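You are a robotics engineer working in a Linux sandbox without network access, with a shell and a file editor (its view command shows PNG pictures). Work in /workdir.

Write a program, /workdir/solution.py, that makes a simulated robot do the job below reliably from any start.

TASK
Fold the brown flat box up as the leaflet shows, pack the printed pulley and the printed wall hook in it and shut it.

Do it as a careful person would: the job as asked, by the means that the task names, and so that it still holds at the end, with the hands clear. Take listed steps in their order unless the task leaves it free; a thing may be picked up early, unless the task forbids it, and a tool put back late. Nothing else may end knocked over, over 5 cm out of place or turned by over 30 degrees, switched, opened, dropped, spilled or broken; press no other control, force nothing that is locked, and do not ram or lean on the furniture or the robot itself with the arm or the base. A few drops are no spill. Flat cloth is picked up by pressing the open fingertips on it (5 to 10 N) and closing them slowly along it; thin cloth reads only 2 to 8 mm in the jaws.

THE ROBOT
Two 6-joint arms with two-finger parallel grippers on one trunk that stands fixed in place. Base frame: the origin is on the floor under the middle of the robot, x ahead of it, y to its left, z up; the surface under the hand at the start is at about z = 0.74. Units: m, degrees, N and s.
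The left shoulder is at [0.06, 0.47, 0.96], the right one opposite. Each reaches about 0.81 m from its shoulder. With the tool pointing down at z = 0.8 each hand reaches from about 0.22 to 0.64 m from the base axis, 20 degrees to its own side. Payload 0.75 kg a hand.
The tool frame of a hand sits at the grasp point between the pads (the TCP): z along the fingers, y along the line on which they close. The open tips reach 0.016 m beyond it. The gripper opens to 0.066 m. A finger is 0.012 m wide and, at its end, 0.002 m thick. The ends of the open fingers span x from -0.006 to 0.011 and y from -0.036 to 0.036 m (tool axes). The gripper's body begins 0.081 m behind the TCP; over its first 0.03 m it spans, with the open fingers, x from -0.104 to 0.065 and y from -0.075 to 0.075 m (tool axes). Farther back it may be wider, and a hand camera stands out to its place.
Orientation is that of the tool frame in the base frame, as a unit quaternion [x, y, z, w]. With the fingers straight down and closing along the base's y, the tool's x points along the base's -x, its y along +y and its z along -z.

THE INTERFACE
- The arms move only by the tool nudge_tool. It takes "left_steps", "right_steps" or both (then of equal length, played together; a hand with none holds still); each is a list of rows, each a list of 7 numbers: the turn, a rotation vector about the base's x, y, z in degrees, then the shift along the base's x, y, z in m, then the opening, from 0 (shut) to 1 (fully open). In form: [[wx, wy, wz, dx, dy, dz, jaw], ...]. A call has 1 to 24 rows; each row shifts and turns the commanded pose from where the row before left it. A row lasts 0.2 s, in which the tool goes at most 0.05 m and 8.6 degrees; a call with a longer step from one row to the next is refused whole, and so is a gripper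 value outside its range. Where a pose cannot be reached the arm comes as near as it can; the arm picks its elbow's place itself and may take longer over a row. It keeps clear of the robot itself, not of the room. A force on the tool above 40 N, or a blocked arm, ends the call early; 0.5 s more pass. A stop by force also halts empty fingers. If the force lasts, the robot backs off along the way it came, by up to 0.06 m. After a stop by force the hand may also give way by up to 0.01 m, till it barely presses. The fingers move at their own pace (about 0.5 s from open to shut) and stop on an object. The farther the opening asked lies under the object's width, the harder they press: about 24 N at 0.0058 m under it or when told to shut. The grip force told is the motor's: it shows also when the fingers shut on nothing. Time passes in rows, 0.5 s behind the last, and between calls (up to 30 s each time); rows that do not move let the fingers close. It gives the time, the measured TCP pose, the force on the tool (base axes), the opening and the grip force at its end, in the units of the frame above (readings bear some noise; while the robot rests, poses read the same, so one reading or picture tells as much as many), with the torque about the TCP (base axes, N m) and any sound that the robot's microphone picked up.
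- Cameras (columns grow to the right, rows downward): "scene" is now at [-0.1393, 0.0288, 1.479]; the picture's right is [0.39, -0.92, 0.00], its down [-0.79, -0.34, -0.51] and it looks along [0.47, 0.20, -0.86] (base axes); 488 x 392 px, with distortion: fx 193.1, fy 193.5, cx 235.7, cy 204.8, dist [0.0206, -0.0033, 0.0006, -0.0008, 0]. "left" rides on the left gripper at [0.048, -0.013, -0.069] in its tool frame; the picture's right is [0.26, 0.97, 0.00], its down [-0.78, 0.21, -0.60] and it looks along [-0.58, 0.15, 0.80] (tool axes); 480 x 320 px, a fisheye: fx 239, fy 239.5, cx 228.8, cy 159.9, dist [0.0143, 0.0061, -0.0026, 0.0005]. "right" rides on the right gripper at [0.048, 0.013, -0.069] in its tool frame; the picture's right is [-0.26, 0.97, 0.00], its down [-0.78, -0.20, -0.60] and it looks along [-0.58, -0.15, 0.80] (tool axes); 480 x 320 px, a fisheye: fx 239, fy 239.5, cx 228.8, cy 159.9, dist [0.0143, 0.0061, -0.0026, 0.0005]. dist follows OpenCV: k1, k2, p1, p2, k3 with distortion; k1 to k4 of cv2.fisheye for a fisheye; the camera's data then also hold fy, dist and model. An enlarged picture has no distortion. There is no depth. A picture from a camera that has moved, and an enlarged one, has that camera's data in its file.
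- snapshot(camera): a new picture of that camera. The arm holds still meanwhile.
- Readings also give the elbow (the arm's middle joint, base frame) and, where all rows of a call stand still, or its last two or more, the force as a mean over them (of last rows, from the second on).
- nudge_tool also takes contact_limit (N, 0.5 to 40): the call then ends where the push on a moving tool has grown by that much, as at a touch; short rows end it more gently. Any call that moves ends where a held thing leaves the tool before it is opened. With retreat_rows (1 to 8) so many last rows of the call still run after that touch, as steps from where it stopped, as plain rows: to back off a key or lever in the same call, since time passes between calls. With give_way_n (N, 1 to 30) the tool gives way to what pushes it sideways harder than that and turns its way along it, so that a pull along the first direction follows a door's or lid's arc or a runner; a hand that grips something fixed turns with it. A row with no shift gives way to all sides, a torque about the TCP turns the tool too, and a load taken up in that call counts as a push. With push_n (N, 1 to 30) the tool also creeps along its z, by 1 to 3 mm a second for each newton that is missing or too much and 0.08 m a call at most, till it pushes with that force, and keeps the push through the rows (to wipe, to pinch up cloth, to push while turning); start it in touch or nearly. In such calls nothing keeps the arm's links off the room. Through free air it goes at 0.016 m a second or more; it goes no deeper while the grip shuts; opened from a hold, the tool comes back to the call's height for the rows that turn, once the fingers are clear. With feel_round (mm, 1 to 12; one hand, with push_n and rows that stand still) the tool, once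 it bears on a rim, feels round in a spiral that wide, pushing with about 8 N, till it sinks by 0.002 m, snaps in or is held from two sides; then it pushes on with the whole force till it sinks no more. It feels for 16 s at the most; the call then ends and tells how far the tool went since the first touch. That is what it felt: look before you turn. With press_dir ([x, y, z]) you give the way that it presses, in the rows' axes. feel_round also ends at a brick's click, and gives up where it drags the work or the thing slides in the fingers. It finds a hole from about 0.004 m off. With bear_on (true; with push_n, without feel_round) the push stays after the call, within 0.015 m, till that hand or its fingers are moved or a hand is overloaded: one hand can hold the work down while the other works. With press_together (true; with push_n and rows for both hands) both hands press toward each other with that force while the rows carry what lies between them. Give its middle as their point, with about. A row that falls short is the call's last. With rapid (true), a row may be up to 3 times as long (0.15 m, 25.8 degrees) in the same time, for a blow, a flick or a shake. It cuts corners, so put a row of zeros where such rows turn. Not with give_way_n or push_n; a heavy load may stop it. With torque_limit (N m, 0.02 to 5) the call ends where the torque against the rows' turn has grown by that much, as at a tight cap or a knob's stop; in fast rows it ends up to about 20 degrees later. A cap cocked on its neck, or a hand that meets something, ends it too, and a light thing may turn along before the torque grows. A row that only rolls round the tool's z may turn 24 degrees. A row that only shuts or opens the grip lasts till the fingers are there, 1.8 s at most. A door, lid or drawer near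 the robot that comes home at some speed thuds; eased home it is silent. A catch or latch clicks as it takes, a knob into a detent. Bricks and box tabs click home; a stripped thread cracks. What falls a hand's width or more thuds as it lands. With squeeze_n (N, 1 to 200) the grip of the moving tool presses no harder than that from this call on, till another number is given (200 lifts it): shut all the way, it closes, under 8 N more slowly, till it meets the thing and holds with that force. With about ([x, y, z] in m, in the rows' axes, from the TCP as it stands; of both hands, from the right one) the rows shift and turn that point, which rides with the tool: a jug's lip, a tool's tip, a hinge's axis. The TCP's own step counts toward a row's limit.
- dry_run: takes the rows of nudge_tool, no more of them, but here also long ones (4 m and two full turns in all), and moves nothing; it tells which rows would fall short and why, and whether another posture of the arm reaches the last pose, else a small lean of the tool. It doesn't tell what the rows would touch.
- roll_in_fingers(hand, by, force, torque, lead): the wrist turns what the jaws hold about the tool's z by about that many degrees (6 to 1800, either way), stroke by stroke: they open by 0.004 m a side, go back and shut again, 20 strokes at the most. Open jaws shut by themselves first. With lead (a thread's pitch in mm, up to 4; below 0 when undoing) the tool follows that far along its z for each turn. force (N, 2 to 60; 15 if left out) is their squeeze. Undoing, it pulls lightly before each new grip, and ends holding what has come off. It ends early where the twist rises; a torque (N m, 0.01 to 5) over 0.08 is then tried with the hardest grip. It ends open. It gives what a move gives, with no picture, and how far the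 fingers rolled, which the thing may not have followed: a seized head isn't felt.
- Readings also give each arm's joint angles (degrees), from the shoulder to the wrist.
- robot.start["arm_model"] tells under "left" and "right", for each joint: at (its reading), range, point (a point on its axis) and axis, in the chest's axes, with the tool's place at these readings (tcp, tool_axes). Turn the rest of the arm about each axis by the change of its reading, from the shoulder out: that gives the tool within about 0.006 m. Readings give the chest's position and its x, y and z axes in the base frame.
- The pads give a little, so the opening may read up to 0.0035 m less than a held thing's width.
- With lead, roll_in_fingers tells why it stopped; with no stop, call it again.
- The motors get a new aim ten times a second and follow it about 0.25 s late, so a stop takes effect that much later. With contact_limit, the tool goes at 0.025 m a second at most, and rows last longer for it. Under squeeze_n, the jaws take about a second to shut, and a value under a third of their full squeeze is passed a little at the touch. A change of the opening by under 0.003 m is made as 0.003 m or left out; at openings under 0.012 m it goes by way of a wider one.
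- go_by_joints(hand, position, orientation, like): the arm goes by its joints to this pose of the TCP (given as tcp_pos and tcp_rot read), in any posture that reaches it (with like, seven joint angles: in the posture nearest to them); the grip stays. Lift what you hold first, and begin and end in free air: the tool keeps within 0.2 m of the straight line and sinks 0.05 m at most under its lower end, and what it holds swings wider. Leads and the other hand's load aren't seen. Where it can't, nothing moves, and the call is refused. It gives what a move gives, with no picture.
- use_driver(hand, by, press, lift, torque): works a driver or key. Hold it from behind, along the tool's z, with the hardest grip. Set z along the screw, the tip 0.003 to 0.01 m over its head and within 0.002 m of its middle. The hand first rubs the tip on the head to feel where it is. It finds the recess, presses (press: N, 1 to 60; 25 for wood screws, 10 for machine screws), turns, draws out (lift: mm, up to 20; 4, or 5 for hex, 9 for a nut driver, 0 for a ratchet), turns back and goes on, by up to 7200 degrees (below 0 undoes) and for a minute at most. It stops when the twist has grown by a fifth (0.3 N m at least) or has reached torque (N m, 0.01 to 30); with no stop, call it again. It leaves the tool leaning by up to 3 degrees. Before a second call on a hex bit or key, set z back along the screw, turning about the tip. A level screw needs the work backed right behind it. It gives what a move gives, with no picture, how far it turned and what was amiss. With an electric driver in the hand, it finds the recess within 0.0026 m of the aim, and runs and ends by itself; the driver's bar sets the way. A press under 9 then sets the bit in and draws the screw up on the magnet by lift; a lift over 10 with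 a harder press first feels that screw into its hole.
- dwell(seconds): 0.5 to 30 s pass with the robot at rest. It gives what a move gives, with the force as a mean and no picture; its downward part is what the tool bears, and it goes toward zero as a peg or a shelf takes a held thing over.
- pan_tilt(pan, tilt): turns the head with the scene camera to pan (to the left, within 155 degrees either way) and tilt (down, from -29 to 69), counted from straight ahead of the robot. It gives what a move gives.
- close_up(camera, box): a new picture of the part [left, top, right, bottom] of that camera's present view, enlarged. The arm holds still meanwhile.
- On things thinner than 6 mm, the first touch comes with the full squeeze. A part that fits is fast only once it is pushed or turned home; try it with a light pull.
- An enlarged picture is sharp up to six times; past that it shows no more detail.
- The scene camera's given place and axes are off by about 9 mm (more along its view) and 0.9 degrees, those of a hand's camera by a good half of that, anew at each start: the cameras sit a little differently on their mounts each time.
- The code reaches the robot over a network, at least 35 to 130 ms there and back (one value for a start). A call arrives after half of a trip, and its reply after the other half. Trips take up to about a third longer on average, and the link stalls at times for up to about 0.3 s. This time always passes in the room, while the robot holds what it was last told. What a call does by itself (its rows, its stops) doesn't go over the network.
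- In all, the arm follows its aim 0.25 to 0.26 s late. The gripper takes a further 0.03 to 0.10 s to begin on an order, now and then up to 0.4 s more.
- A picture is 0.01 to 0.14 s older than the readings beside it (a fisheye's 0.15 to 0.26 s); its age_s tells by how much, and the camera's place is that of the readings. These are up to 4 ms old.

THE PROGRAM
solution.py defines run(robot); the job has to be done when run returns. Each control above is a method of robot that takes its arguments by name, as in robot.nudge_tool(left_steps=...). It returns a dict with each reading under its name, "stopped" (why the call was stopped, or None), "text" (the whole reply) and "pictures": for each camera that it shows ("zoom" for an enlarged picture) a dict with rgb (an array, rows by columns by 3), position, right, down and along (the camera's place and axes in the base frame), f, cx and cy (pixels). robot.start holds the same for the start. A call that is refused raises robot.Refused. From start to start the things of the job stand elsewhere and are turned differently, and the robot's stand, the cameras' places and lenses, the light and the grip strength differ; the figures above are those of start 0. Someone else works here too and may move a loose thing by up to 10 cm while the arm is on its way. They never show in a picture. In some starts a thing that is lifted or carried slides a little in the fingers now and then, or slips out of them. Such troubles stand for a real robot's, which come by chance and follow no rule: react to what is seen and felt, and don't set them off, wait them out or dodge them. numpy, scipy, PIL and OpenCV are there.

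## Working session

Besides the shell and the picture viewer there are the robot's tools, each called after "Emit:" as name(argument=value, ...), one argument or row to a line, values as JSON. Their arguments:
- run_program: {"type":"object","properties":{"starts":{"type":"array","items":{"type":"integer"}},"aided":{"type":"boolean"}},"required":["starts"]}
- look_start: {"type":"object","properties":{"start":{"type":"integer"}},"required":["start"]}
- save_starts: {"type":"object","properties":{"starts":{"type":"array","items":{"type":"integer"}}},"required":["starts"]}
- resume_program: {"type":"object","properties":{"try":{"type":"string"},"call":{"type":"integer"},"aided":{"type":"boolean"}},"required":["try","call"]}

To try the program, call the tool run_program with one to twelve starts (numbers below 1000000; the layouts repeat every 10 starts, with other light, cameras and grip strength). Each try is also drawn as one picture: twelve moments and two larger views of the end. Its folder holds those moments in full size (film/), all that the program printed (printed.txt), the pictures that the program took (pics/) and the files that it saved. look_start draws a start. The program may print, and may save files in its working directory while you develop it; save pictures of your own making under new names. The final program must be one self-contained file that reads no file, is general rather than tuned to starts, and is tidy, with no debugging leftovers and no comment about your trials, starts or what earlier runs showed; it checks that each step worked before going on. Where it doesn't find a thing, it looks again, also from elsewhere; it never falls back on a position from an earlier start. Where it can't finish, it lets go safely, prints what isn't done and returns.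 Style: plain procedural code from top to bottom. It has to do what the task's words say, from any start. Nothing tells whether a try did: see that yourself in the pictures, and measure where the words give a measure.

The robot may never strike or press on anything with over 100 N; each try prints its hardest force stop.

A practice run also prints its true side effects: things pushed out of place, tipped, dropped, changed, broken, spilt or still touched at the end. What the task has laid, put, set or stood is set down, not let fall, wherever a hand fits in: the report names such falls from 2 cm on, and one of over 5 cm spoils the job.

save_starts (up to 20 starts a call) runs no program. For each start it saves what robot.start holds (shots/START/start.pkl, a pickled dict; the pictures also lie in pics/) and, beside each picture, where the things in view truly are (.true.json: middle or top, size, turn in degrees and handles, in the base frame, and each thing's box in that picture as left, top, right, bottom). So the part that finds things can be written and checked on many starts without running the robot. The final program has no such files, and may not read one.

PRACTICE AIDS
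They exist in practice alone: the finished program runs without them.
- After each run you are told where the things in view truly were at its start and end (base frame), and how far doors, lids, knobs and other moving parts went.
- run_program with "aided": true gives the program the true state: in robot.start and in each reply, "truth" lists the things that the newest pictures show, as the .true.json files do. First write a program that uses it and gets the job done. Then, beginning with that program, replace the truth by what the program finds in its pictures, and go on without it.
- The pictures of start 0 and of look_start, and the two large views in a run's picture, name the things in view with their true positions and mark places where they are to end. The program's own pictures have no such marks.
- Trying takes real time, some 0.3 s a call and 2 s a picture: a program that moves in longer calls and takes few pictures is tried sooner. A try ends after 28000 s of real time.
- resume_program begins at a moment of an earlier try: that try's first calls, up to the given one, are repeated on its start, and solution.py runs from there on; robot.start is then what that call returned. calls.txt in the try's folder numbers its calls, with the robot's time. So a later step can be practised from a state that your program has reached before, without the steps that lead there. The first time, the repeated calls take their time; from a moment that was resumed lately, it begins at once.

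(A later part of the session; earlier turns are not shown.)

View /tmp/all.png

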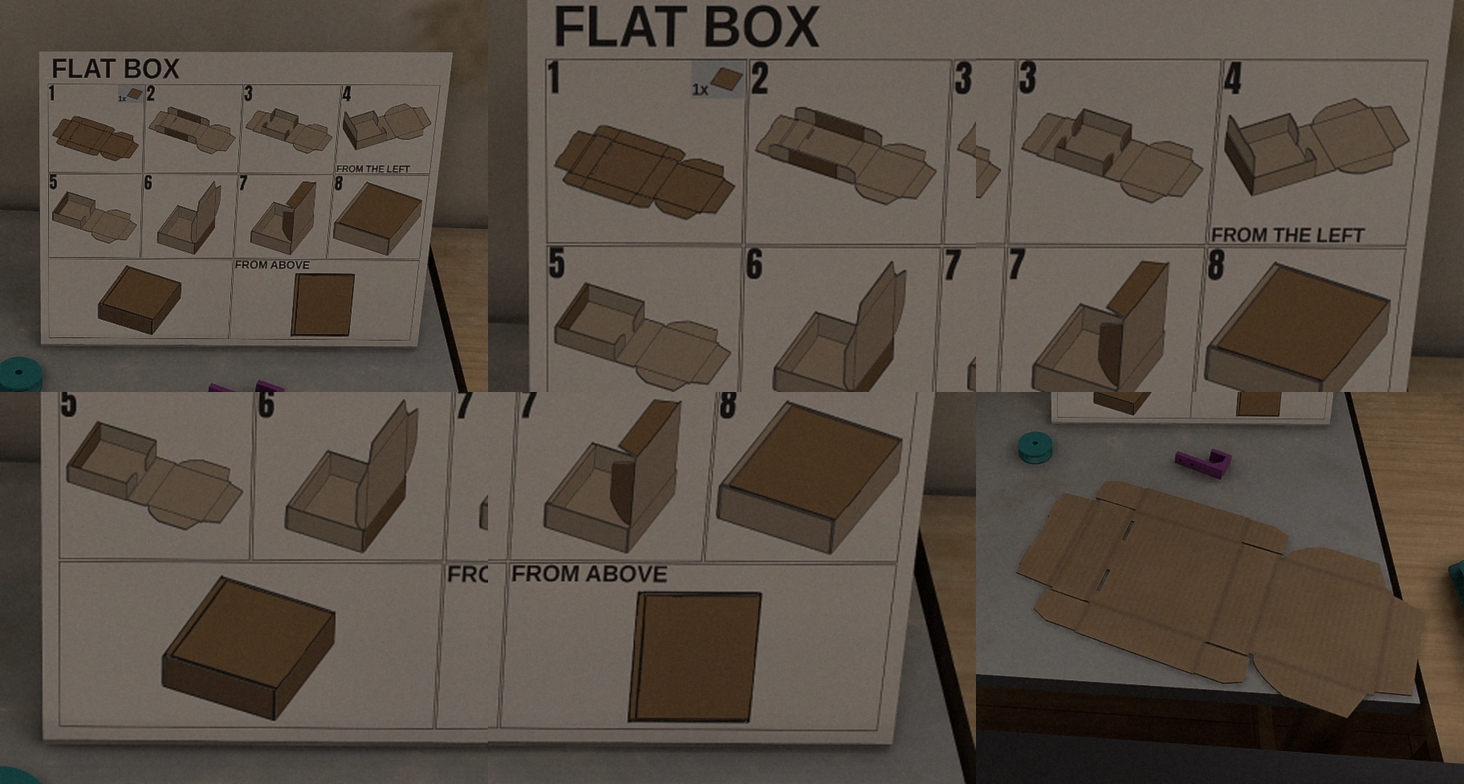

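View /workdir/runs/002_start5/film.png

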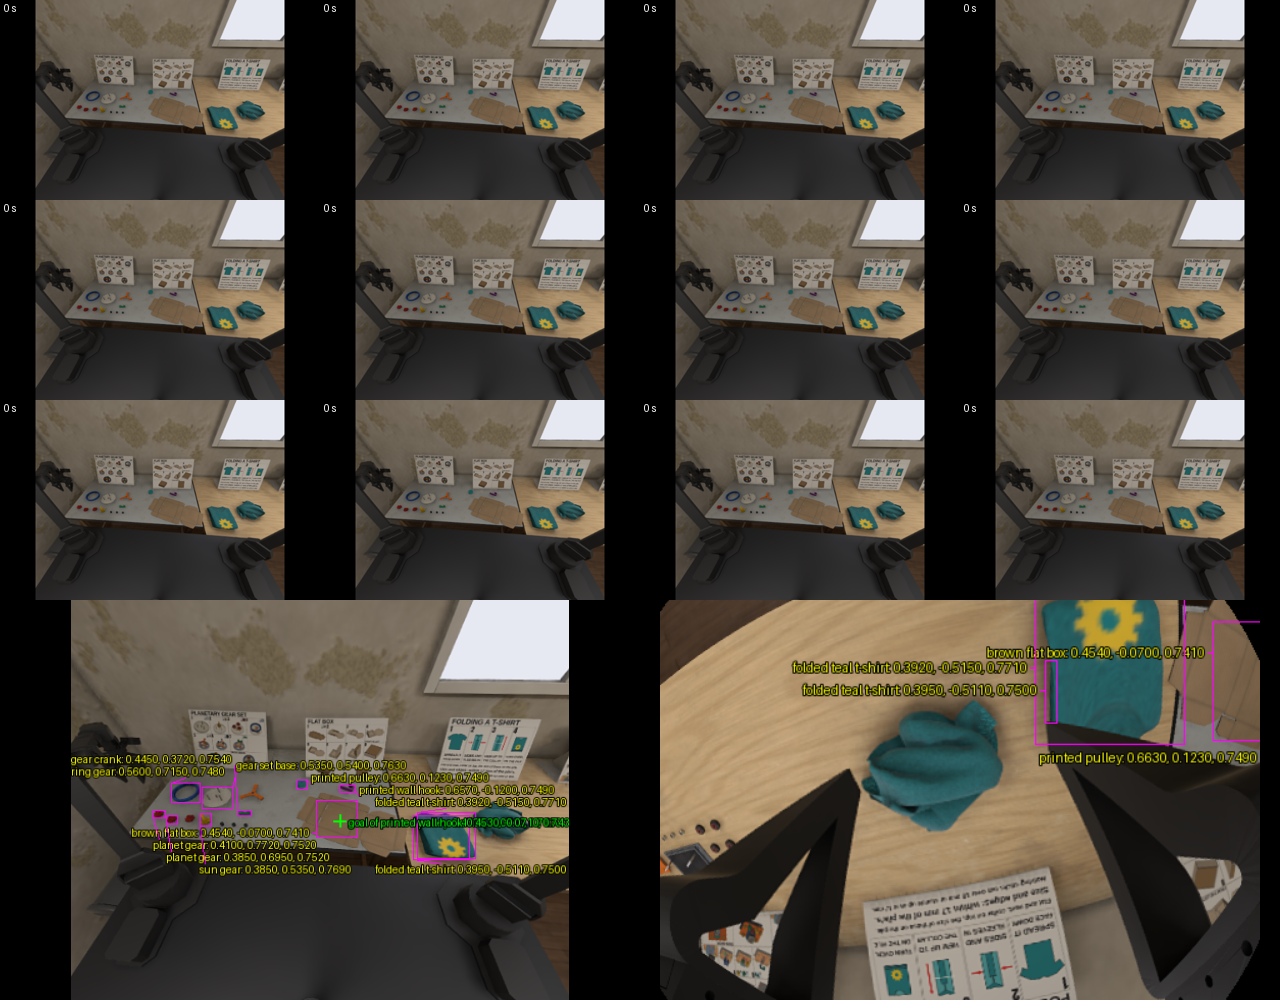

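```bash
cd /workdir; python3 - <<'EOF'
import json,numpy as np,collections
D=collections.defaultdict(list)
for i in range(10):
    seen={}
    for c in ['scene','right','left']:
        for t in json.load(open(f'shots/{i}/pics/000_{c}.true.json'))['things']:
            seen[t['name']]=t
    b=seen['brown flat box']; a=np.radians(b['yaw']-180)
    R=np.array([[np.cos(a),-np.sin(a),0],[np.sin(a),np.cos(a),0],[0,0,1]])
    for n,t in seen.items():
        if 'pivot' in t:
            f=lambda p:R.T@(np.array(p)-b['centre'])
            D[n].append(np.r_[f(t['pivot']),f(t['centre']),R.T@t['axis'],f(t['handles'][0]) if 'handles' in t else [0,0,0],t['now'],t['shut_open']])
np.set_printoptions(precision=4,suppress=True,linewidth=200)
for n,v in D.items(): 
    v=np.array(v); m=v.mean(0)
    print(n[15:],len(v),'piv',m[:3],'ctr',m[3:6],'ax',m[6:9].round(1),'h',m[9:12],'now',v[:,12],m[13:])
EOF
pip list 2>/dev/null; which gcc g++ cc
```

```text
lid 7 piv [-0.0001 -0.1247 -0.0001] ctr [-0.0003 -0.1963 -0.0001] ax [-1.  0.  0.] h [0. 0. 0.] now [-0.  0.  0.  0.  0.  0.  0.] [90.  0.]
back wall 9 piv [-0.0001 -0.0767  0.    ] ctr [-0.     -0.1008 -0.0001] ax [-1.  0.  0.] h [0. 0. 0.] now [-0. -0. -0. -0. -0. -0. -0. -0. -0.] [90.  0.]
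right lid wing 7 piv [-0.0773 -0.1961 -0.0001] ctr [-0.0957 -0.1989 -0.0001] ax [0. 1. 0.] h [-0.1094 -0.2101 -0.0001] now [0. 0. 0. 0. 0. 0. 0.] [90.  0.]
left lid wing 6 piv [ 0.0767 -0.1966 -0.0002] ctr [ 0.0951 -0.1995 -0.0002] ax [-0. -1.  0.] h [ 0.1085 -0.2105 -0.0002] now [0. 0. 0. 0. 0. 0.] [90.  0.]
lid flap 6 piv [-0.0008 -0.2676 -0.0002] ctr [-0.0007 -0.2872 -0.0002] ax [-1.  0.  0.] h [-0.0007 -0.2995 -0.0002] now [0. 0. 0. 0. 0. 0.] [90.  0.]
right back ear 8 piv [-0.1063 -0.0729  0.    ] ctr [-0.1055 -0.1     0.    ] ax [-1.  0.  0.] h [-0.1011 -0.1205  0.    ] now [0. 0. 0. 0. 0. 0. 0. 0.] [90.  0.]
left back ear 6 piv [ 0.1061 -0.0737  0.    ] ctr [ 0.1053 -0.1001  0.    ] ax [-1.  0.  0.] h [ 0.0957 -0.1209  0.    ] now [0. 0. 0. 0. 0. 0.] [90.  0.]
right side 9 piv [-0.0812  0.0005  0.    ] ctr [-0.1055  0.0004  0.    ] ax [0. 1. 0.] h [0. 0. 0.] now [-0. -0. -0. -0. -0. -0.  0. -0. -0.] [90.  0.]
left side 2 piv [ 0.0816 -0.0004  0.    ] ctr [ 0.1061 -0.0007  0.    ] ax [-0. -1.  0.] h [0. 0. 0.] now [-0. -0.] [90.  0.]
right front ear 5 piv [-0.1059  0.0737 -0.0002] ctr [-0.1052  0.1032 -0.0002] ax [ 1. -0.  0.] h [-0.1005  0.1256 -0.0002] now [-0. -0.  0. -0. -0.] [90.  0.]
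inner wall 4 piv [0.0007 0.1316 0.    ] ctr [0.0008 0.1553 0.    ] ax [ 1. -0.  0.] h [0.001  0.1712 0.    ] now [0. 0. 0. 0.] [90.  0.]
wall top 5 piv [ 0.0007  0.1249 -0.0002] ctr [ 0.0005  0.1282 -0.0002] ax [ 1. -0.  0.] h [0. 0. 0.] now [ 0.  0.  0. -0. -0.] [90.  0.]
front wall 5 piv [ 0.0005  0.0768 -0.0002] ctr [ 0.0007  0.1008 -0.0002] ax [ 1. -0.  0.] h [0. 0. 0.] now [-0. -0.  0. -0. -0.] [90.  0.]
left front ear 2 piv [0.1071 0.0729 0.    ] ctr [0.1067 0.1022 0.    ] ax [ 1. -0.  0.] h [0.0963 0.1254 0.    ] now [-0. -0.] [90.  0.]which: no gcc in (/usr/local/sbin:/usr/local/bin:/usr/sbin:/usr/bin:/sbin:/bin)
which: no g++ in (/usr/local/sbin:/usr/local/bin:/usr/sbin:/usr/bin:/sbin:/bin)
which: no cc in (/usr/local/sbin:/usr/local/bin:/usr/sbin:/usr/bin:/sbin:/bin)
```

```bash
mkdir -p /workdir/dev; cd /workdir; cat > solution.py <<'EOF'
import numpy as np, os, time, pickle
from scipy.spatial.transform import Rotation as Rot
def show(r,h):
    print(r['clock'],h,r[h+'_tcp_pos'],np.round(Rot.from_quat(r[h+'_tcp_rot']).as_rotvec(degrees=True),1),r[h+'_force'],r[h+'_joint angles'],r['stopped'],list(r['pictures']) if 'pictures' in r else None)
def run(robot):
    s=robot.start
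    print(os.getcwd(), [m for m in dir(robot) if not m.startswith('_')])
    show(s,'right')
    t=time.time()
    r=robot.nudge_tool(right_steps=[[0,0,0,0,0,0,1]]); show(r,'right'); print(r['text'],time.time()-t, list(r))
    for i in range(3):
        r=robot.nudge_tool(right_steps=[[0,0,0,0,0,0,1]]); show(r,'right')
    r=robot.nudge_tool(right_steps=[[0,0,0,0.012,0.04,-0.01,1]]*12); show(r,'right')
    for i in range(3):
        r=robot.nudge_tool(right_steps=[[0,0,0,0,0,0,1]]); show(r,'right')
    for i in range(8):
        r=robot.nudge_tool(right_steps=[[0,0,0,0.002,0,0,1]]); show(r,'right')
    for i in range(8):
        r=robot.nudge_tool(right_steps=[[0,0,0,0,0.002,0,1]]); show(r,'right')
    for i in range(8):
        r=robot.nudge_tool(right_steps=[[0,0,0,0,0,0.002,1]]); show(r,'right')
    for i in range(8):
        r=robot.nudge_tool(right_steps=[[0,0,0,0,0,-0.002,1]]); show(r,'right')
    r=robot.dry_run(right_steps=[[0,0,0,0.5,0,0,1]]); print(r)
    r=robot.nudge_tool(right_steps=[[0,0,0,-0.005,0.015,0,1]]*12); show(r,'right')
    r=robot.snapshot(camera='right'); print(r['text'], list(r))
    r=robot.snapshot(camera='scene')
    r=robot.close_up(camera='right',box=[0,0,480,320]); print(r['text'])
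    r=robot.close_up(camera='right',box=[120,0,360,160]); print(r['text'])
    r=robot.close_up(camera='scene',box=[230,130,330,220]); print(r['text'])
    print(time.time()-t)
EOF
```

```text
(no output)
```

Emit:
run_program(
  starts=[5],
  aided=true,
)

```text
start 5: the program ran to its end; ended at 35 s after 47 calls; force stops 0; side effects: none; picture: runs/003_start5/film.png
truly, at the start (base frame, m): brown flat box middle [0.454, -0.07, 0.741], turned 161.0 degrees; printed pulley middle [0.663, 0.123, 0.749], turned 110.0 degrees; brown flat box inside top [0.453, -0.071, 0.743], turned 161.0 degrees; printed wall hook middle [0.657, -0.12, 0.749], turned -115.0 degrees; planet gear middle [0.41, 0.772, 0.752], turned 112.0 degrees; planet gear middle [0.385, 0.695, 0.752], turned 101.0 degrees; ring gear middle [0.56, 0.715, 0.748], turned -90.0 degrees; sun gear middle [0.385, 0.535, 0.769], turned -83.0 degrees; gear set base middle [0.535, 0.54, 0.763], turned -90.0 degrees; pin cap middle [0.375, 0.455, 0.746], turned 90.0 degrees; folded teal t-shirt middle [0.392, -0.515, 0.771], turned -89.0 degrees; folded teal t-shirt middle [0.395, -0.511, 0.75], turned -91.0 degrees; pin cap middle [0.375, 0.4, 0.746], turned 90.0 degrees; gear crank middle [0.445, 0.372, 0.754], turned -90.0 degrees
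truly, at the end (base frame, m): brown flat box middle [0.454, -0.07, 0.741], turned 161.0 degrees; printed pulley middle [0.663, 0.123, 0.749], turned 110.0 degrees; brown flat box inside top [0.453, -0.071, 0.743], turned 161.0 degrees; printed wall hook middle [0.657, -0.12, 0.749], turned -115.0 degrees; planet gear middle [0.41, 0.772, 0.752], turned 112.0 degrees; brown flat box right side middle [0.354, -0.036, 0.741], turned to 0.0 degrees (shut 90.0, open 0.0); planet gear middle [0.385, 0.695, 0.752], turned 101.0 degrees; brown flat box back wall middle [0.422, -0.165, 0.741], turned to -0.0 degrees (shut 90.0, open 0.0); brown flat box right back ear middle [0.322, -0.131, 0.741], turned to 0.0 degrees (shut 90.0, open 0.0); brown flat box front wall middle [0.486, 0.026, 0.741], turned to -0.0 degrees (shut 90.0, open 0.0); brown flat box right front ear middle [0.387, 0.061, 0.741], turned to -0.0 degrees (shut 90.0, open 0.0); brown flat box wall top middle [0.495, 0.052, 0.741], turned to -0.0 degrees (shut 90.0, open 0.0); ring gear middle [0.56, 0.715, 0.748], turned -90.0 degrees; brown flat box left side middle [0.554, -0.104, 0.741], turned to -0.0 degrees (shut 90.0, open 0.0); brown flat box inner wall middle [0.503, 0.077, 0.741], turned to 0.0 degrees (shut 90.0, open 0.0); brown flat box left back ear middle [0.522, -0.198, 0.741], turned to 0.0 degrees (shut 90.0, open 0.0)
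truly, parts that move: brown flat box left lid wing turns from 90 (shut) to 0 (open) degrees: 0 at the start, 0 to 0 on the way, 0 at the end; brown flat box lid turns from 90 (shut) to 0 (open) degrees: 0 at the start, 0 to 0 on the way, 0 at the end; brown flat box left back ear turns from 90 (shut) to 0 (open) degrees: 0 at the start, 0 to 0 on the way, 0 at the end; brown flat box back wall turns from 90 (shut) to 0 (open) degrees: -0 at the start, -0 to -0 on the way, -0 at the end; brown flat box lid flap turns from 90 (shut) to 0 (open) degrees: 0 at the start, 0 to 0 on the way, 0 at the end; brown flat box right lid wing turns from 90 (shut) to 0 (open) degrees: 0 at the start, 0 to 0 on the way, 0 at the end; brown flat box right back ear turns from 90 (shut) to 0 (open) degrees: 0 at the start, 0 to 0 on the way, 0 at the end; brown flat box left side turns from 90 (shut) to 0 (open) degrees: -0 at the start, -0 to -0 on the way, -0 at the end
74, 0.764]}, {'name': 'brown flat box left lid wing', 'centre': [0.481, -0.289, 0.741], 'handles': [[0.49, -0.304, 0.741]], 'moves': 'turns', 'axis': [-0.32, -0.95, 0.0], 'pivot': [0.464, -0.28, 0.741], 'now': 0.0, 'shut_open': [90.0, 0.0]}, {'name': 'brown flat box left back ear', 'centre': [0.522, -0.198, 0.741], 'handles': [[0.506, -0.215, 0.741]], 'moves': 'turns', 'axis': [-0.95, 0.32, 0.0], 'pivot': [0.531, -0.173, 0.741], 'now': 0.0, 'shut_open': [90.0, 0.0]}, {'name': 'brown flat box lid', 'centre': [0.391, -0.256, 0.741], 'moves': 'turns', 'axis': [-0.95, 0.32, 0.0], 'pivot': [0.414, -0.188, 0.741], 'now': 0.0, 'shut_open': [90.0, 0.0]}, {'name': 'planet gear', 'centre': [0.385, 0.695, 0.752], 'size': [0.04, 0.04, 0.024], 'yaw': 101.0, 'tilt': 0, 'foot_top_z': [0.74, 0.764]}, {'name': 'brown flat box back wall',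 'centre': [0.422, -0.165, 0.741], 'moves': 'turns', 'axis': [-0.95, 0.32, 0.0], 'pivot': [0.429, -0.142, 0.741], 'now': -0.0, 'shut_open': [90.0, 0.0]}, {'name': 'brown flat box lid flap', 'centre': [0.362, -0.342, 0.741], 'handles': [[0.358, -0.354, 0.741]], 'moves': 'turns', 'axis': [-0.95, 0.32, 0.0], 'pivot': [0.369, -0.323, 0.741], 'now': 0.0, 'shut_open': [90.0, 0.0]}, {'name': 'ring gear', 'centre': [0.56, 0.715, 0.748], 'size': [0.132, 0.132, 0.016], 'yaw': -90.0, 'tilt': 0, 'foot_top_z': [0.74, 0.756]}, {'name': 'brown flat box right lid wing', 'centre': [0.3, -0.228, 0.741], 'handles': [[0.283, -0.234, 0.741]], 'moves': 'turns', 'axis': [0.32, 0.95, 0.0], 'pivot': [0.318, -0.231, 0.741], 'now': 0.0, 'shut_open': [90.0, 0.0]}, {'name': 'brown flat box left side', 'centre': [0.554, -0.104, 0.741], 'moves': 'turns', 'axis': [-0.32, -0.95, 0.0], 'pivot': [0.531, -0.096, 0.741], 'now': -0.0, 'shut_open': [90.0, 0.0]}, {'name': 'brown flat box right back ear', 'centre': [0.322, -0.131, 0.741], 'handles': [[0.319, -0.152, 0.741]], 'moves': 'turns', 'axis': [-0.95, 0.32, 0.0], 'pivot': [0.33, -0.105, 0.741], 'now': 0.0, 'shut_open': [90.0, 0.0]}, {'name': 'sun gear', 'centre': [0.385, 0.535, 0.769], 'size': [0.041, 0.041, 0.058], 'yaw': -83.0, 'tilt': 0, 'foot_top_z': [0.74, 0.798]}], 'pictures': {}}
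35.0 right [0.4056, -0.0665, 0.9394] [  -0.  -178.7    0.7] [-17.4, -20.0, -5.5] [49.1, 39.2, 0.0, 53.8, 0.8, 88.1, 49.1] None []
taken ['stopped', 'text', 'taken', 'truth', 'pictures']
0.47 times; it has an f, cx and cy of its own
1.54 times; it has an f, cx and cy of its own
4.37 times; it has an f, cx and cy of its own
16.580023050308228
```

```bash
cd /workdir; cut -c1-420 runs/003_start5/printed.txt; ls runs/003_start5/pics; head runs/003_start5/calls.txt; python3 -c "
from PIL import Image
import glob
fs=sorted(glob.glob('runs/003_start5/pics/*.png'))[3:]
print(fs)
W=Image.new('RGB',(488*3,392*2))
for i,f in enumerate(fs):
    W.paste(Image.open(f),((i%3)*488,(i//3)*392))
W.save('/tmp/all.png')
"
```

```text
/workdir/runs/003_start5 ['Refused', 'start']
0.0 right [0.3064, -0.7389, 1.061] [  -0.2 -178.7   -2.3] [-0.2, -0.3, -1.1] [-47.5, 2.3, 0.0, 87.1, 0.0, 92.6, -47.5] None ['scene', 'right', 'left']
0.8 right [0.3061, -0.7391, 1.061] [  -0.2 -178.6   -2.1] [0.5, -1.9, 1.5] [-47.5, 2.3, 0.0, 87.1, -0.1, 92.6, -47.5] None []
clock: 0.8
left_tcp_pos: [0.4254, 0.7574, 0.9522]
left_tcp_rot: [-0.001, 1.0, -0.013, -0.017]
left_force: [-3.5, -3.8, -2.2]
left_mean force: [-2.51, -2.41, -1.71]
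left_wrist_torque: [0.31, -0.23, 0.0]
left_finger_gap: 0.066
left_grasp_force: 0.0
left_joint angles: [-38.2, 24.6, 0.0, 76.2, -0.1, 81.8, -38.1]
left_elbow: [0.2009, 0.5811, 1.208]
right_tcp_pos: [0.3061, -0.7391, 1.061]
right_tcp_rot: [0.001, 1.0, 0.012, -0.012]
right_force: [0.5, -1.9, 1.5]
right_mean force: [0.32, -1.18, 1.04]
right_wrist_torque: [0.2, 0.07, 0.0]
right_finger_gap: 0.066
right_grasp_force: 0.2
right_joint angles: [-47.5, 2.3, 0.0, 87.1, -0.1, 92.6, -47.5]
right_elbow: [0.108, -0.5231, 1.257]
right joints allow a turn about the tool's z of: [220.0, -120.0]
chest position: [-0.0, 0.0, 0.9601]
chest axes: [[1.0, 0.0, 0.0], [0.0, 1.0, 0.0], [0.0, 0.0, 1.0]]
head pan, tilt: [5.4, 49.5] 0.2554905414581299 ['stopped', 'text', 'clock', 'left_tcp_pos', 'left_tcp_rot', 'left_force', 'left_mean force', 'left_wrist_torque', 'left_finger_gap', 'left_grasp_force', 'left_joint angles', 'left_elbow', 'right_tcp_pos', 'right_tcp_rot', 'right_force', 'right_mean force', 'right_wrist_torque', 'right_finger_gap', 'right_grasp_force', 'right_joint angles', 'right_elbow', "right joints a
1.5 right [0.3061, -0.7391, 1.061] [  -0.2 -178.6   -2.1] [-0.1, -1.9, 1.3] [-47.5, 2.3, 0.0, 87.1, -0.1, 92.6, -47.5] None []
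2.2 right [0.3061, -0.739, 1.0609] [  -0.2 -178.6   -2.1] [0.7, -1.0, 1.8] [-47.5, 2.3, 0.0, 87.1, -0.1, 92.6, -47.5] None []
3.0 right [0.3062, -0.739, 1.0609] [  -0.2 -178.6   -2.1] [-0.4, -0.2, 1.9] [-47.5, 2.3, 0.0, 87.1, -0.1, 92.6, -47.5] None []
5.9 right [0.4468, -0.2633, 0.9418] [  -0.  -178.6   -0. ] [-15.4, -7.4, -2.4] [27.8, 19.1, 0.0, 86.8, 0.7, 75.4, 27.6] None []
6.7 right [0.448, -0.2617, 0.9414] [  -0.  -178.6   -0. ] [-15.4, -7.9, -3.9] [27.9, 19.5, 0.0, 86.4, 0.7, 75.5, 27.7] None []
7.4 right [0.4481, -0.2615, 0.9415] [  -0.  -178.6   -0. ] [-15.1, -8.7, -4.3] [27.9, 19.5, 0.0, 86.3, 0.7, 75.5, 27.7] None []
8.2 right [0.4483, -0.2614, 0.9417] [  -0.  -178.6   -0. ] [-12.5, -8.3, -2.5] [27.9, 19.5, 0.0, 86.3, 0.7, 75.5, 27.7] None []
8.9 right [0.4487, -0.2612, 0.9414] [  -0.  -178.5   -0. ] [-16.0, -9.0, -3.8] [27.9, 19.7, 0.0, 86.0, 0.7, 75.6, 27.7] None []
9.7 right [0.4503, -0.2603, 0.9409] [  -0.  -178.5   -0. ] [-15.3, -7.5, -4.6] [27.9, 20.1, 0.0, 85.5, 0.7, 75.8, 27.7] None []
10.4 right [0.4529, -0.2602, 0.9405] [  -0.2 -178.5   -0. ] [-16.7, -7.2, -4.9] [27.8, 20.5, 0.0, 84.9, 0.7, 75.9, 27.7] None []
11.2 right [0.4542, -0.2598, 0.9409] [  -0.2 -178.5   -0. ] [-16.5, -8.1, -4.5] [27.7, 20.8, 0.0, 84.5, 0.7, 76.2, 27.7] None []
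11.9 right [0.4563, -0.2598, 0.9406] [  -0.2 -178.5   -0. ] [-17.3, -7.7, -3.9] [27.6, 21.1, 0.0, 83.9, 0.7, 76.3, 27.5] None []
12.7 right [0.4587, -0.2597, 0.9414] [  -0.2 -178.5   -0. ] [-17.0, -8.3, -4.4] [27.5, 21.5, 0.0, 83.2, 0.7, 76.6, 27.4] None []
13.4 right [0.4611, -0.26, 0.9407] [  -0.2 -178.5   -0. ] [-17.8, -8.6, -4.1] [27.3, 21.9, 0.0, 82.7, 0.7, 76.7, 27.2] None []
14.1 right [0.4626, -0.2599, 0.9415] [  -0.2 -178.5   -0. ] [-17.9, -8.6, -4.1] [27.3, 22.1, 0.0, 82.2, 0.7, 77.0, 27.2] None []
14.9 right [0.4634, -0.2592, 0.9413] [  -0.2 -178.5   -0. ] [-17.2, -9.8, -4.3] [27.3, 22.3, 0.0, 81.9, 0.7, 77.1, 27.2] None []
15.6 right [0.4634, -0.2582, 0.9411] [  -0.  -178.5   -0. ] [-17.2, -9.9, -3.6] [27.4, 22.5, 0.0, 81.8, 0.7, 77.1, 27.2] None []
16.4 right [0.4636, -0.2558, 0.9409] [  -0.  -178.5   -0. ] [-16.4, -8.5, -4.3] [27.6, 22.6, 0.0, 81.5, 0.7, 77.2, 27.4] None []
17.1 right [0.4639, -0.2536, 0.9409] [  -0.  -178.5   -0. ] [-17.4, -9.6, -4.5] [27.9, 22.9, 0.0, 81.1, 0.7, 77.3, 27.7] None []
17.9 right [0.4638, -0.2515, 0.9407] [  -0.  -178.5   -0. ] [-17.0, -9.1, -4.4] [28.1, 23.1, 0.0, 80.8, 0.7, 77.4, 27.9] None []
18.6 right [0.4638, -0.2499, 0.9408] [  -0.  -178.5   -0. ] [-17.1, -9.6, -3.9] [28.3, 23.3, 0.0, 80.6, 0.7, 77.6, 28.1] None []
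19.4 right [0.464, -0.2473, 0.9405] [  -0.  -178.5    0.2] [-16.3, -10.3, -5.0] [28.6, 23.6, 0.0, 80.0, 0.7, 77.8, 28.4] None []
20.1 right [0.4641, -0.2461, 0.941] [  -0.  -178.5   -0. ] [-16.8, -9.8, -4.1] [28.7, 23.7, 0.0, 79.8, 0.7, 77.9, 28.5] None []
20.9 right [0.4641, -0.2456, 0.942] [  -0.  -178.5    0.2] [-16.7, -9.8, -4.7] [28.7, 23.7, 0.0, 79.6, 0.7, 78.1, 28.5] None []
21.6 right [0.4635, -0.2453, 0.9422] [  -0.  -178.3    0.2] [-14.2, -9.3, -4.6] [28.8, 23.8, 0.0, 79.5, 0.7, 78.4, 28.6] None []
22.4 right [0.464, -0.245, 0.9444] [  -0.  -178.3    0.4] [-14.6, -8.5, -4.6] [28.8, 23.8, 0.0, 79.1, 0.7, 78.8, 28.6] None []
23.1 right [0.4637, -0.2449, 0.9456] [  -0.  -178.2    0.4] [-14.9, -8.1, -5.7] [28.8, 23.8, 0.0, 78.8, 0.7, 79.2, 28.6] None []
23.8 right [0.4633, -0.2451, 0.9467] [  -0.  -178.1    0.5] [-14.0, -8.2, -5.8] [28.8, 23.8, 0.0, 78.6, 0.7, 79.5, 28.6] None []
24.6 right [0.4638, -0.2448, 0.949] [  -0.  -178.1    0.5] [-14.2, -8.0, -6.0] [28.8, 23.8, 0.0, 78.2, 0.7, 80.0, 28.6] None []
25.3 right [0.464, -0.2449, 0.9495] [  -0.  -178.1    0.5] [-12.8, -7.3, -5.8] [28.8, 23.8, 0.0, 78.0, 0.7, 80.2, 28.6] None []
26.1 right [0.4636, -0.2448, 0.951] [  -0.  -177.9    0.5] [-12.4, -6.9, -5.9] [28.8, 23.8, 0.0, 77.8, 0.7, 80.5, 28.6] None []
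26.8 right [0.4637, -0.2447, 0.9512] [  -0.  -177.9    0.5] [-6.6, -2.8, -2.2] [28.8, 23.8, 0.0, 77.7, 0.7, 80.6, 28.6] None []
27.6 right [0.4648, -0.2443, 0.9512] [  -0.  -178.2    0.4] [-1.2, -0.6, 0.8] [28.8, 23.8, 0.0, 77.7, 0.7, 80.3, 28.6] None []
28.3 right [0.4658, -0.2436, 0.951] [  -0.  -178.5   -0. ] [4.2, 2.5, 4.0] [28.8, 23.8, 0.0, 77.7, 0.7, 79.9, 28.6] None []
29.1 right [0.4658, -0.2434, 0.9494] [  -0.  -178.6   -0. ] [7.6, 4.0, 6.2] [28.8, 23.8, 0.0, 78.0, 0.7, 79.5, 28.6] None []
29.8 right [0.4658, -0.2437, 0.9478] [  -0.  -178.6   -0. ] [7.1, 4.2, 5.7] [28.9, 23.8, 0.0, 78.3, 0.7, 79.1, 28.7] None []
30.6 right [0.4662, -0.2434, 0.9476] [  -0.  -178.7   -0.2] [4.5, 2.1, 5.0] [28.9, 23.8, 0.0, 78.4, 0.7, 78.9, 28.7] None []
31.3 right [0.4659, -0.2434, 0.9455] [  -0.  -178.9   -0.2] [6.5, 2.9, 6.4] [28.9, 23.8, 0.0, 78.8, 0.7, 78.4, 28.7] None []
32.0 right [0.466, -0.2435, 0.9446] [  -0.  -178.9   -0.4] [5.3, 3.5, 5.9] [28.9, 23.8, 0.0, 79.0, 0.7, 78.2, 28.7] None []
{'stopped': None, 'text': 'right hand would fall short: row 1 (row 1: the arm is stretched; short by 0.377 m and 0.0 degrees; no clear posture reaches the last pose from here)', 'right hand would fall short': 'row 1 (row 1: the arm is stretched; short by 0.377 m and 0.0 degrees; no clear posture reaches the last pose from here)', 'truth': [{'name': 'brown flat box', 'centre': [0.454, -0.07, 0.741], 'size': [0.163, 0.
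35.0 right [0.4056, -0.0665, 0.9394] [  -0.  -178.7    0.7] [-17.4, -20.0, -5.5] [49.1, 39.2, 0.0, 53.8, 0.8, 88.1, 49.1] None []
taken ['stopped', 'text', 'taken', 'truth', 'pictures']
0.47 times; it has an f, cx and cy of its own
1.54 times; it has an f, cx and cy of its own
4.37 times; it has an f, cx and cy of its own
16.580023050308228
000_left.json
000_left.png
000_right.json
000_right.png
000_scene.json
000_scene.png
049_right.json
049_right.png
050_scene.json
050_scene.png
051_zoom.json
051_zoom.png
052_zoom.json
052_zoom.png
053_zoom.json
053_zoom.png
1 0.8 s nudge_tool
2 1.5 s nudge_tool
3 2.2 s nudge_tool
4 3.0 s nudge_tool
5 5.9 s nudge_tool
6 6.7 s nudge_tool
7 7.4 s nudge_tool
8 8.2 s nudge_tool
9 8.9 s nudge_tool
10 9.7 s nudge_tool
['runs/003_start5/pics/049_right.png', 'runs/003_start5/pics/050_scene.png', 'runs/003_start5/pics/051_zoom.png', 'runs/003_start5/pics/052_zoom.png', 'runs/003_start5/pics/053_zoom.png']
```

View /tmp/all.png

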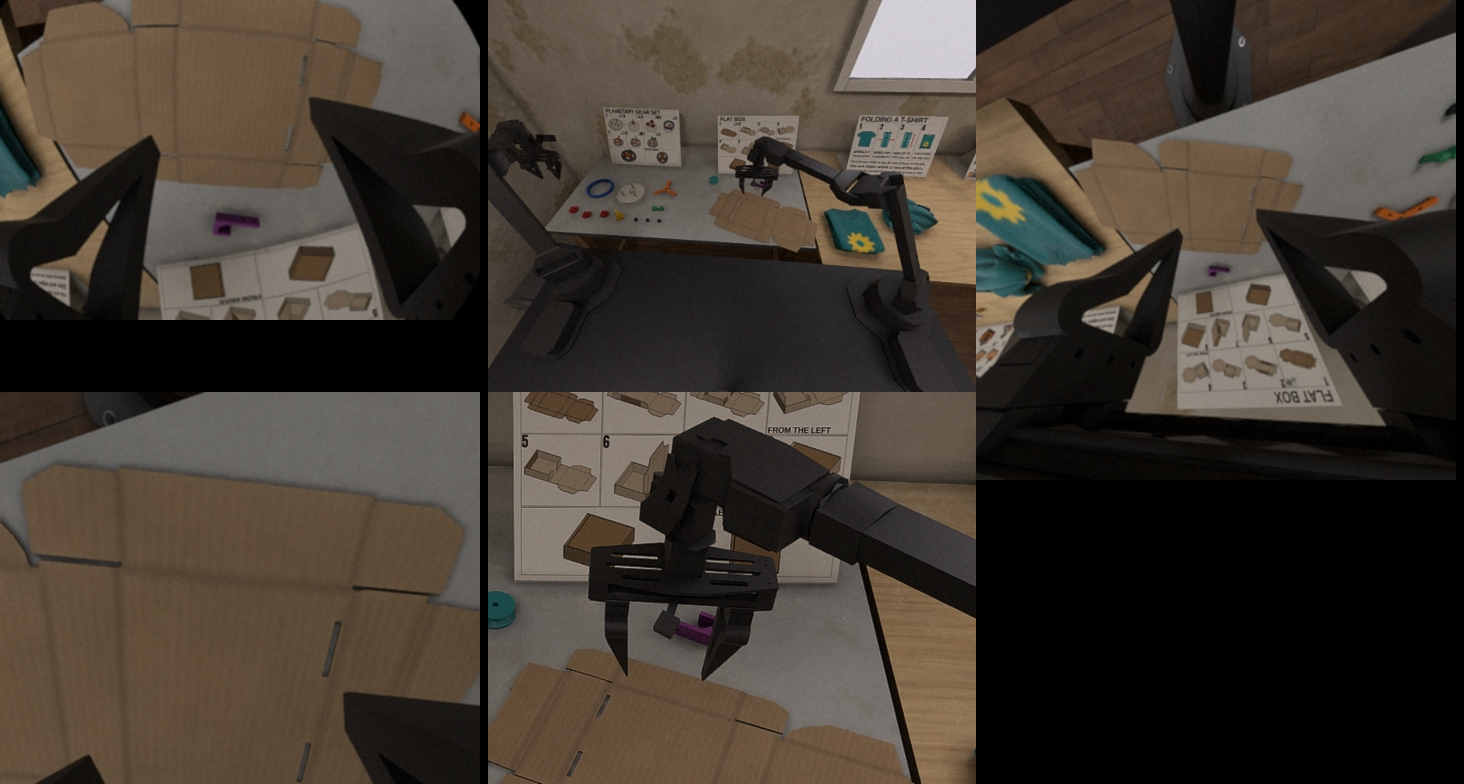

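```bash
cd /workdir; cat > dev/lib.py <<'EOF'
import numpy as np, cv2, pickle, os, time
from scipy.spatial.transform import Rotation as Rot
np.set_printoptions(precision=4,suppress=True,linewidth=200)
HANDS=('left','right')
S={}
def unit(v):
    v=np.asarray(v,float); return v/np.linalg.norm(v)
def rv(v): return Rot.from_rotvec(np.asarray(v,float),degrees=True).as_matrix()
def tov(R): return Rot.from_matrix(R).as_rotvec(degrees=True)
def frame(z,y):
    z=unit(z); y=np.asarray(y,float); y=unit(y-z*(y@z)); return np.column_stack([np.cross(y,z),y,z])
def pose(h):
    r=S['r']; return np.array(r[h+'_tcp_pos']),Rot.from_quat(r[h+'_tcp_rot']).as_matrix()
def sync(h):
    S['cmd'][h]=pose(h)
def note(r):
    S['n']+=1
    if 'truth' in r:
        for t in r['truth']: S['truth'][t['name'].replace('brown flat box ','')]=t
    if 'clock' in r: S['r']=r
    return r
def begin(robot,state=None):
    S.update(robot=robot,r=robot.start,cmd={},jaw={h:1.0 for h in HANDS},truth={},n=-1)
    note(robot.start)
    for h in HANDS: sync(h)
def rows_for(h,way,v,w):
    p,R=S['cmd'][h]; j=S['jaw'][h]; out=[]
    for q,Q,k in way:
        q=p if q is None else np.asarray(q,float); Q=R if Q is None else Q; k=j if k is None else k
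        d=q-p; t=tov(Q@R.T)
        n=max(1,int(np.ceil(max(np.linalg.norm(d)/v,np.linalg.norm(t)/w)-1e-6)))
        out+=[[*(t/n),*(d/n),k]]*n; p,R,j=q,Q,k
    return out
def play(rows,**kw):
    n=max(len(v) for v in rows.values())
    rows={h:v+[[0,0,0,0,0,0,v[-1][6]]]*(n-len(v)) for h,v in rows.items()}
    for i in range(0,n,24):
        part={h:[[float(x) for x in r] for r in v[i:i+24]] for h,v in rows.items()}
        r=note(S['robot'].nudge_tool(**{h+'_steps':v for h,v in part.items()},**kw))
        for h,v in part.items():
            p,R=S['cmd'][h]
            for row in v: p=p+row[3:6]; R=rv(row[:3])@R
            S['cmd'][h]=(p,R); S['jaw'][h]=v[-1][6]
        extra=[l for l in r['text'].split('\n') if not l.startswith(('clock','left_','right_','chest','head pan','left joints allow','right joints allow'))]
        if extra: print('   !',S['n'],extra)
        if r['stopped']:
            print('   stopped',S['n'],r['stopped'])
            for h in rows: sync(h)
            return r
    return r
def go(h,p=None,R=None,jaw=None,v=0.04,w=8.0,**kw):
    return play({h:rows_for(h,[(p,R,jaw)],v,w)},**kw)
def path(h,way,v=0.04,w=8.0,**kw):
    return play({h:rows_for(h,way,v,w)},**kw)
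def snap(c):
    return note(S['robot'].snapshot(camera=c))['pictures'][c]
def zoom(c,box):
    return note(S['robot'].close_up(camera=c,box=[int(round(b)) for b in box]))['pictures']['zoom']
def project(pic,P):
    P=np.atleast_2d(P)-pic['position']
    x,y,z=P@pic['right'],P@pic['down'],P@pic['along']
    if pic.get('model')=='fisheye':
        r=np.hypot(x,y)+1e-12; t=np.arctan2(r,z); k=pic['dist']
        s=t*(1+k[0]*t**2+k[1]*t**4+k[2]*t**6+k[3]*t**8)/r; a,b=x*s,y*s
    else:
        a,b=x/z,y/z
        if 'dist' in pic:
            k=pic['dist']; r2=a*a+b*b; s=1+k[0]*r2+k[1]*r2**2+k[4]*r2**3
            a,b=a*s+2*k[2]*a*b+k[3]*(r2+2*a*a),b*s+k[2]*(r2+2*b*b)+2*k[3]*a*b
    return np.column_stack([pic['cx']+pic['f']*a,pic['cy']+pic.get('fy',pic['f'])*b])
def rays(pic,uv):
    uv=np.atleast_2d(np.asarray(uv,float))
    a,b=(uv[:,0]-pic['cx'])/pic['f'],(uv[:,1]-pic['cy'])/pic.get('fy',pic['f'])
    if pic.get('model')=='fisheye':
        d=np.hypot(a,b)+1e-12; t=d.copy(); k=pic['dist']
        for _ in range(8): t=d/(1+k[0]*t**2+k[1]*t**4+k[2]*t**6+k[3]*t**8)
        x,y,z=a/d*np.sin(t),b/d*np.sin(t),np.cos(t)
    else:
        x,y,z=a,b,np.ones_like(a)
        if 'dist' in pic:
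            k=pic['dist']
            for _ in range(8):
                r2=x*x+y*y; s=1+k[0]*r2+k[1]*r2**2+k[4]*r2**3
                x,y=(a-2*k[2]*x*y-k[3]*(r2+2*x*x))/s,(b-k[2]*(r2+2*y*y)-2*k[3]*x*y)/s
    D=np.outer(x,pic['right'])+np.outer(y,pic['down'])+np.outer(z,pic['along'])
    return D/np.linalg.norm(D,axis=1)[:,None]
def onplane(pic,uv,z):
    D=rays(pic,uv); return pic['position']+D*((z-pic['position'][2])/D[:,2])[:,None]
def look(P,half=0.12):
    sc=S.get('scene') or snap('scene'); S['scene']=sc
    c=project(sc,P)[0]; k=half*sc['f']/((np.asarray(P)-sc['position'])@sc['along'])
    return zoom('scene',[c[0]-k*1.245,c[1]-k,c[0]+k*1.245,c[1]+k])
def show(h,tag=''):
    r=S['r']; p,R=pose(h); q,Q=S['cmd'][h]
    print(S['n'],tag,h,'p',p,'err',np.round((p-q)*1000,1),np.round(tov(R@Q.T),1),'F',r[h+'_force'],'q',r[h+'_joint angles'],'gap',r[h+'_finger_gap'])
SHORT={'right side':'sR','left side':'sL','right front ear':'fR','left front ear':'fL','right back ear':'bR','left back ear':'bL','front wall':'F','wall top':'T','inner wall':'I','back wall':'B','lid':'L','right lid wing':'wR','left lid wing':'wL','lid flap':'P'}
def angles(tag=''):
    T=S['truth']; b=T['brown flat box']
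    print(S['n'],tag,'box',b['centre'],b['yaw'],'tilt',b['tilt'],' '.join(f"{s}={T[n]['now']:.0f}" for n,s in SHORT.items() if n in T))
def boxtruth():
    b=S['truth']['brown flat box']; return np.array([*b['centre'][:2],0.74]),rv([0,0,b['yaw']-180])
def save(tag):
    pickle.dump({k:v for k,v in S.items() if k!='robot'},open(f'state_{tag}.pkl','wb')); print('SAVED',tag,'call',S['n'])
def load(robot,run,tag):
    import glob
    S.update(pickle.load(open(glob.glob(f'/workdir/runs/{run:03d}_*/state_{tag}.pkl')[0],'rb'))); S['robot']=robot
EOF
cat > dev/mk.sh <<'EOF'
#!/bin/bash
cd /workdir; cat dev/lib.py - > solution.py
EOF
chmod +x dev/mk.sh
cat > dev/sheet.py <<'EOF'
import sys,glob,os
from PIL import Image,ImageDraw
import numpy as np
run=sorted(glob.glob('/workdir/runs/*'))[-1] if sys.argv[1]=='l' else glob.glob(f'/workdir/runs/{int(sys.argv[1]):03d}_*')[0]
fs=[f for f in sorted(glob.glob(run+'/pics/*.png')) if not os.path.basename(f).startswith('000')]
sel=sys.argv[2] if len(sys.argv)>2 else ':'
fs=eval(f'fs[{sel}]') if ':' in sel else [fs[int(i)] for i in sel.split(',')]
c=int(sys.argv[3]) if len(sys.argv)>3 else min(4,len(fs))
sc=float(sys.argv[4]) if len(sys.argv)>4 else 1
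w,h=int(488*sc),int(392*sc)
W=Image.new('RGB',(w*c,h*((len(fs)+c-1)//c)))
for i,f in enumerate(fs):
    im=Image.open(f).convert('RGB'); a=np.array(im)/255.; a=np.clip(a/np.percentile(a,99.5),0,1)**0.7; im=Image.fromarray((a*255).astype('uint8'))
    k=min(w/im.width,h/im.height); im=im.resize((int(im.width*k),int(im.height*k)),Image.LANCZOS)
    ImageDraw.Draw(im).text((3,3),os.path.basename(f)[:-4],fill=(255,255,0))
    W.paste(im,((i%c)*w,(i//c)*h))
W.save('/tmp/all.png'); print(run,len(fs))
EOF
dev/mk.sh <<'EOF'
def run(robot):
    begin(robot)
    c,B=boxtruth()
    go('right',[0.36,-0.45,1.0],jaw=0)
    sc=snap('scene'); S['scene']=sc
    for X in (-0.065,0.065):
        for Y in (0.09,-0.06,-0.22):
            look(c+B@[X,Y,0],0.11)
    look(c+B@[0,-0.06,0],0.22)
    for yv in ([0,1,0],[1,0,0],[0,-1,0]):
        go('right',[0.30,-0.15,1.05],frame([0,0,-1],yv))
        show('right')
        look(pose('right')[0]+[0,0,0.08],0.13)
    go('right',[0.33,-0.1,1.05],frame([0.3,1,0],[0,0,1]))
    show('right')
    look(pose('right')[0]+[0,-0.07,0.0],0.13)
    go('right',[0.33,-0.1,1.05],frame([0.3,1,0],[-1,0,0]))
    show('right')
    look(pose('right')[0]+[0,-0.07,0.0],0.13)
EOF
```

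```text
(no output)
```

Emit:
run_program(
  starts=[4],
  aided=true,
)

```text
start 4: the program ran to its end; ended at 14 s after 19 calls; force stops 0; side effects: none; picture: runs/004_start4/film.png
truly, at the start (base frame, m): brown flat box middle [0.482, 0.033, 0.741], turned 169.0 degrees; printed pulley middle [0.671, 0.122, 0.749], turned 100.0 degrees; brown flat box inside top [0.482, 0.031, 0.743], turned 169.0 degrees; printed wall hook middle [0.617, -0.157, 0.749], turned -114.0 degrees; brown flat box right lid wing middle [0.351, -0.145, 0.741], turned to 0.0 degrees (shut 90.0, open 0.0); planet gear middle [0.385, 0.695, 0.752], turned 101.0 degrees; brown flat box right back ear middle [0.359, -0.046, 0.741], turned to 0.0 degrees (shut 90.0, open 0.0); planet gear middle [0.41, 0.772, 0.752], turned 112.0 degrees; brown flat box lid middle [0.445, -0.16, 0.741], turned to 0.0 degrees (shut 90.0, open 0.0); brown flat box back wall middle [0.463, -0.066, 0.741], turned to -0.0 degrees (shut 90.0, open 0.0); brown flat box lid flap middle [0.428, -0.249, 0.741], turned to 0.0 degrees (shut 90.0, open 0.0); sun gear middle [0.385, 0.535, 0.769], turned -83.0 degrees; brown flat box right side middle [0.378, 0.053, 0.741], turned to -0.0 degrees (shut 90.0, open 0.0); brown flat box left lid wing middle [0.538, -0.181, 0.741], turned to 0.0 degrees (shut 90.0, open 0.0); ring gear middle [0.56, 0.715, 0.748], turned -90.0 degrees; brown flat box left back ear middle [0.567, -0.085, 0.741], turned to 0.0 degrees (shut 90.0, open 0.0)
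truly, at the end (base frame, m): brown flat box middle [0.482, 0.033, 0.741], turned 169.0 degrees; printed pulley middle [0.671, 0.122, 0.749], turned 100.0 degrees; brown flat box inside top [0.482, 0.031, 0.743], turned 169.0 degrees; printed wall hook middle [0.617, -0.157, 0.749], turned -114.0 degrees; planet gear middle [0.385, 0.695, 0.752], turned 101.0 degrees; planet gear middle [0.41, 0.772, 0.752], turned 112.0 degrees; brown flat box right lid wing middle [0.351, -0.145, 0.741], turned to 0.0 degrees (shut 90.0, open 0.0); brown flat box right back ear middle [0.359, -0.046, 0.741], turned to 0.0 degrees (shut 90.0, open 0.0); brown flat box lid middle [0.445, -0.16, 0.741], turned to 0.0 degrees (shut 90.0, open 0.0); sun gear middle [0.385, 0.535, 0.769], turned -83.0 degrees; brown flat box back wall middle [0.463, -0.066, 0.741], turned to -0.0 degrees (shut 90.0, open 0.0); brown flat box lid flap middle [0.428, -0.249, 0.741], turned to 0.0 degrees (shut 90.0, open 0.0); brown flat box right side middle [0.378, 0.053, 0.741], turned to -0.0 degrees (shut 90.0, open 0.0); ring gear middle [0.56, 0.715, 0.748], turned -90.0 degrees; brown flat box left lid wing middle [0.538, -0.181, 0.741], turned to 0.0 degrees (shut 90.0, open 0.0); pin cap middle [0.375, 0.455, 0.746], turned 90.0 degrees
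truly, parts that move: brown flat box right lid wing turns from 90 (shut) to 0 (open) degrees: 0 at the start, 0 to 0 on the way, 0 at the end; brown flat box right back ear turns from 90 (shut) to 0 (open) degrees: 0 at the start, 0 to 0 on the way, 0 at the end; brown flat box lid turns from 90 (shut) to 0 (open) degrees: 0 at the start, 0 to 0 on the way, 0 at the end; brown flat box back wall turns from 90 (shut) to 0 (open) degrees: -0 at the start, -0 to -0 on the way, -0 at the end; brown flat box lid flap turns from 90 (shut) to 0 (open) degrees: 0 at the start, 0 to 0 on the way, 0 at the end; brown flat box right side turns from 90 (shut) to 0 (open) degrees: -0 at the start, -0 to -0 on the way, -0 at the end; brown flat box left lid wing turns from 90 (shut) to 0 (open) degrees: 0 at the start, 0 to 0 on the way, 0 at the end; brown flat box left back ear turns from 90 (shut) to 0 (open) degrees: 0 at the start, 0 to 0 on the way, 0 at the end
10  right p [ 0.2967 -0.155   1.0513] err [-3.3 -5.   1.3] [ 0.3 -0.2 -0.1] F [-7.9, -11.4, -6.9] q [53.0, 6.4, 0.0, 83.7, 0.1, 89.5, 53.1] gap 0.0
12  right p [ 0.2999 -0.1518  1.0529] err [-0.1 -1.8  2.9] [-1.1 -0.2  0.3] F [-6.1, -8.9, -5.9] q [53.5, 8.0, 0.0, 81.2, -0.9, 91.4, 143.1] gap 0.0
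   ! 14 ['right hand out of reach, approached as far as the arm can: row 5 (row 5: joint 6 at its end (1 is at the shoulder); short by 0.001 m and 5.0 degrees)']
14  right p [ 0.2999 -0.1518  1.0528] err [-0.1 -1.8  2.8] [-1.6  0.8 59.2] F [-6.4, -9.9, -6.5] q [53.5, 8.4, 0.0, 80.7, -1.0, 92.1, 174.2] gap 0.0
   ! 16 ['right hand out of reach, approached as far as the arm can: row 14 (row 14: joint 6 at its end (1 is at the shoulder); short by 0.002 m and 6.0 degrees)']
16  right p [ 0.3199 -0.1177  1.0471] err [-10.1 -17.7  -2.9] [-31.2  -0.6 -37. ] F [2.8, 12.3, 1.8] q [68.1, -9.1, 0.0, 126.3, -86.7, 33.3, 173.6] gap 0.0
   ! 18 ['right hand out of reach, approached as far as the arm can: row 1 (row 1: joint 6 at its end (1 is at the shoulder); short by 0.001 m and 6.0 degrees)']
18  right p [ 0.3202 -0.1178  1.0485] err [ -9.8 -17.8  -1.5] [ 26.4  69.1 -50.6] F [6.4, 11.9, 2.1] q [68.1, -9.2, 0.0, 126.5, -88.0, 33.3, 173.5] gap 0.0
```

```bash
cd /workdir; python3 dev/sheet.py l 1:
```

```text
/workdir/runs/004_start4 12
```

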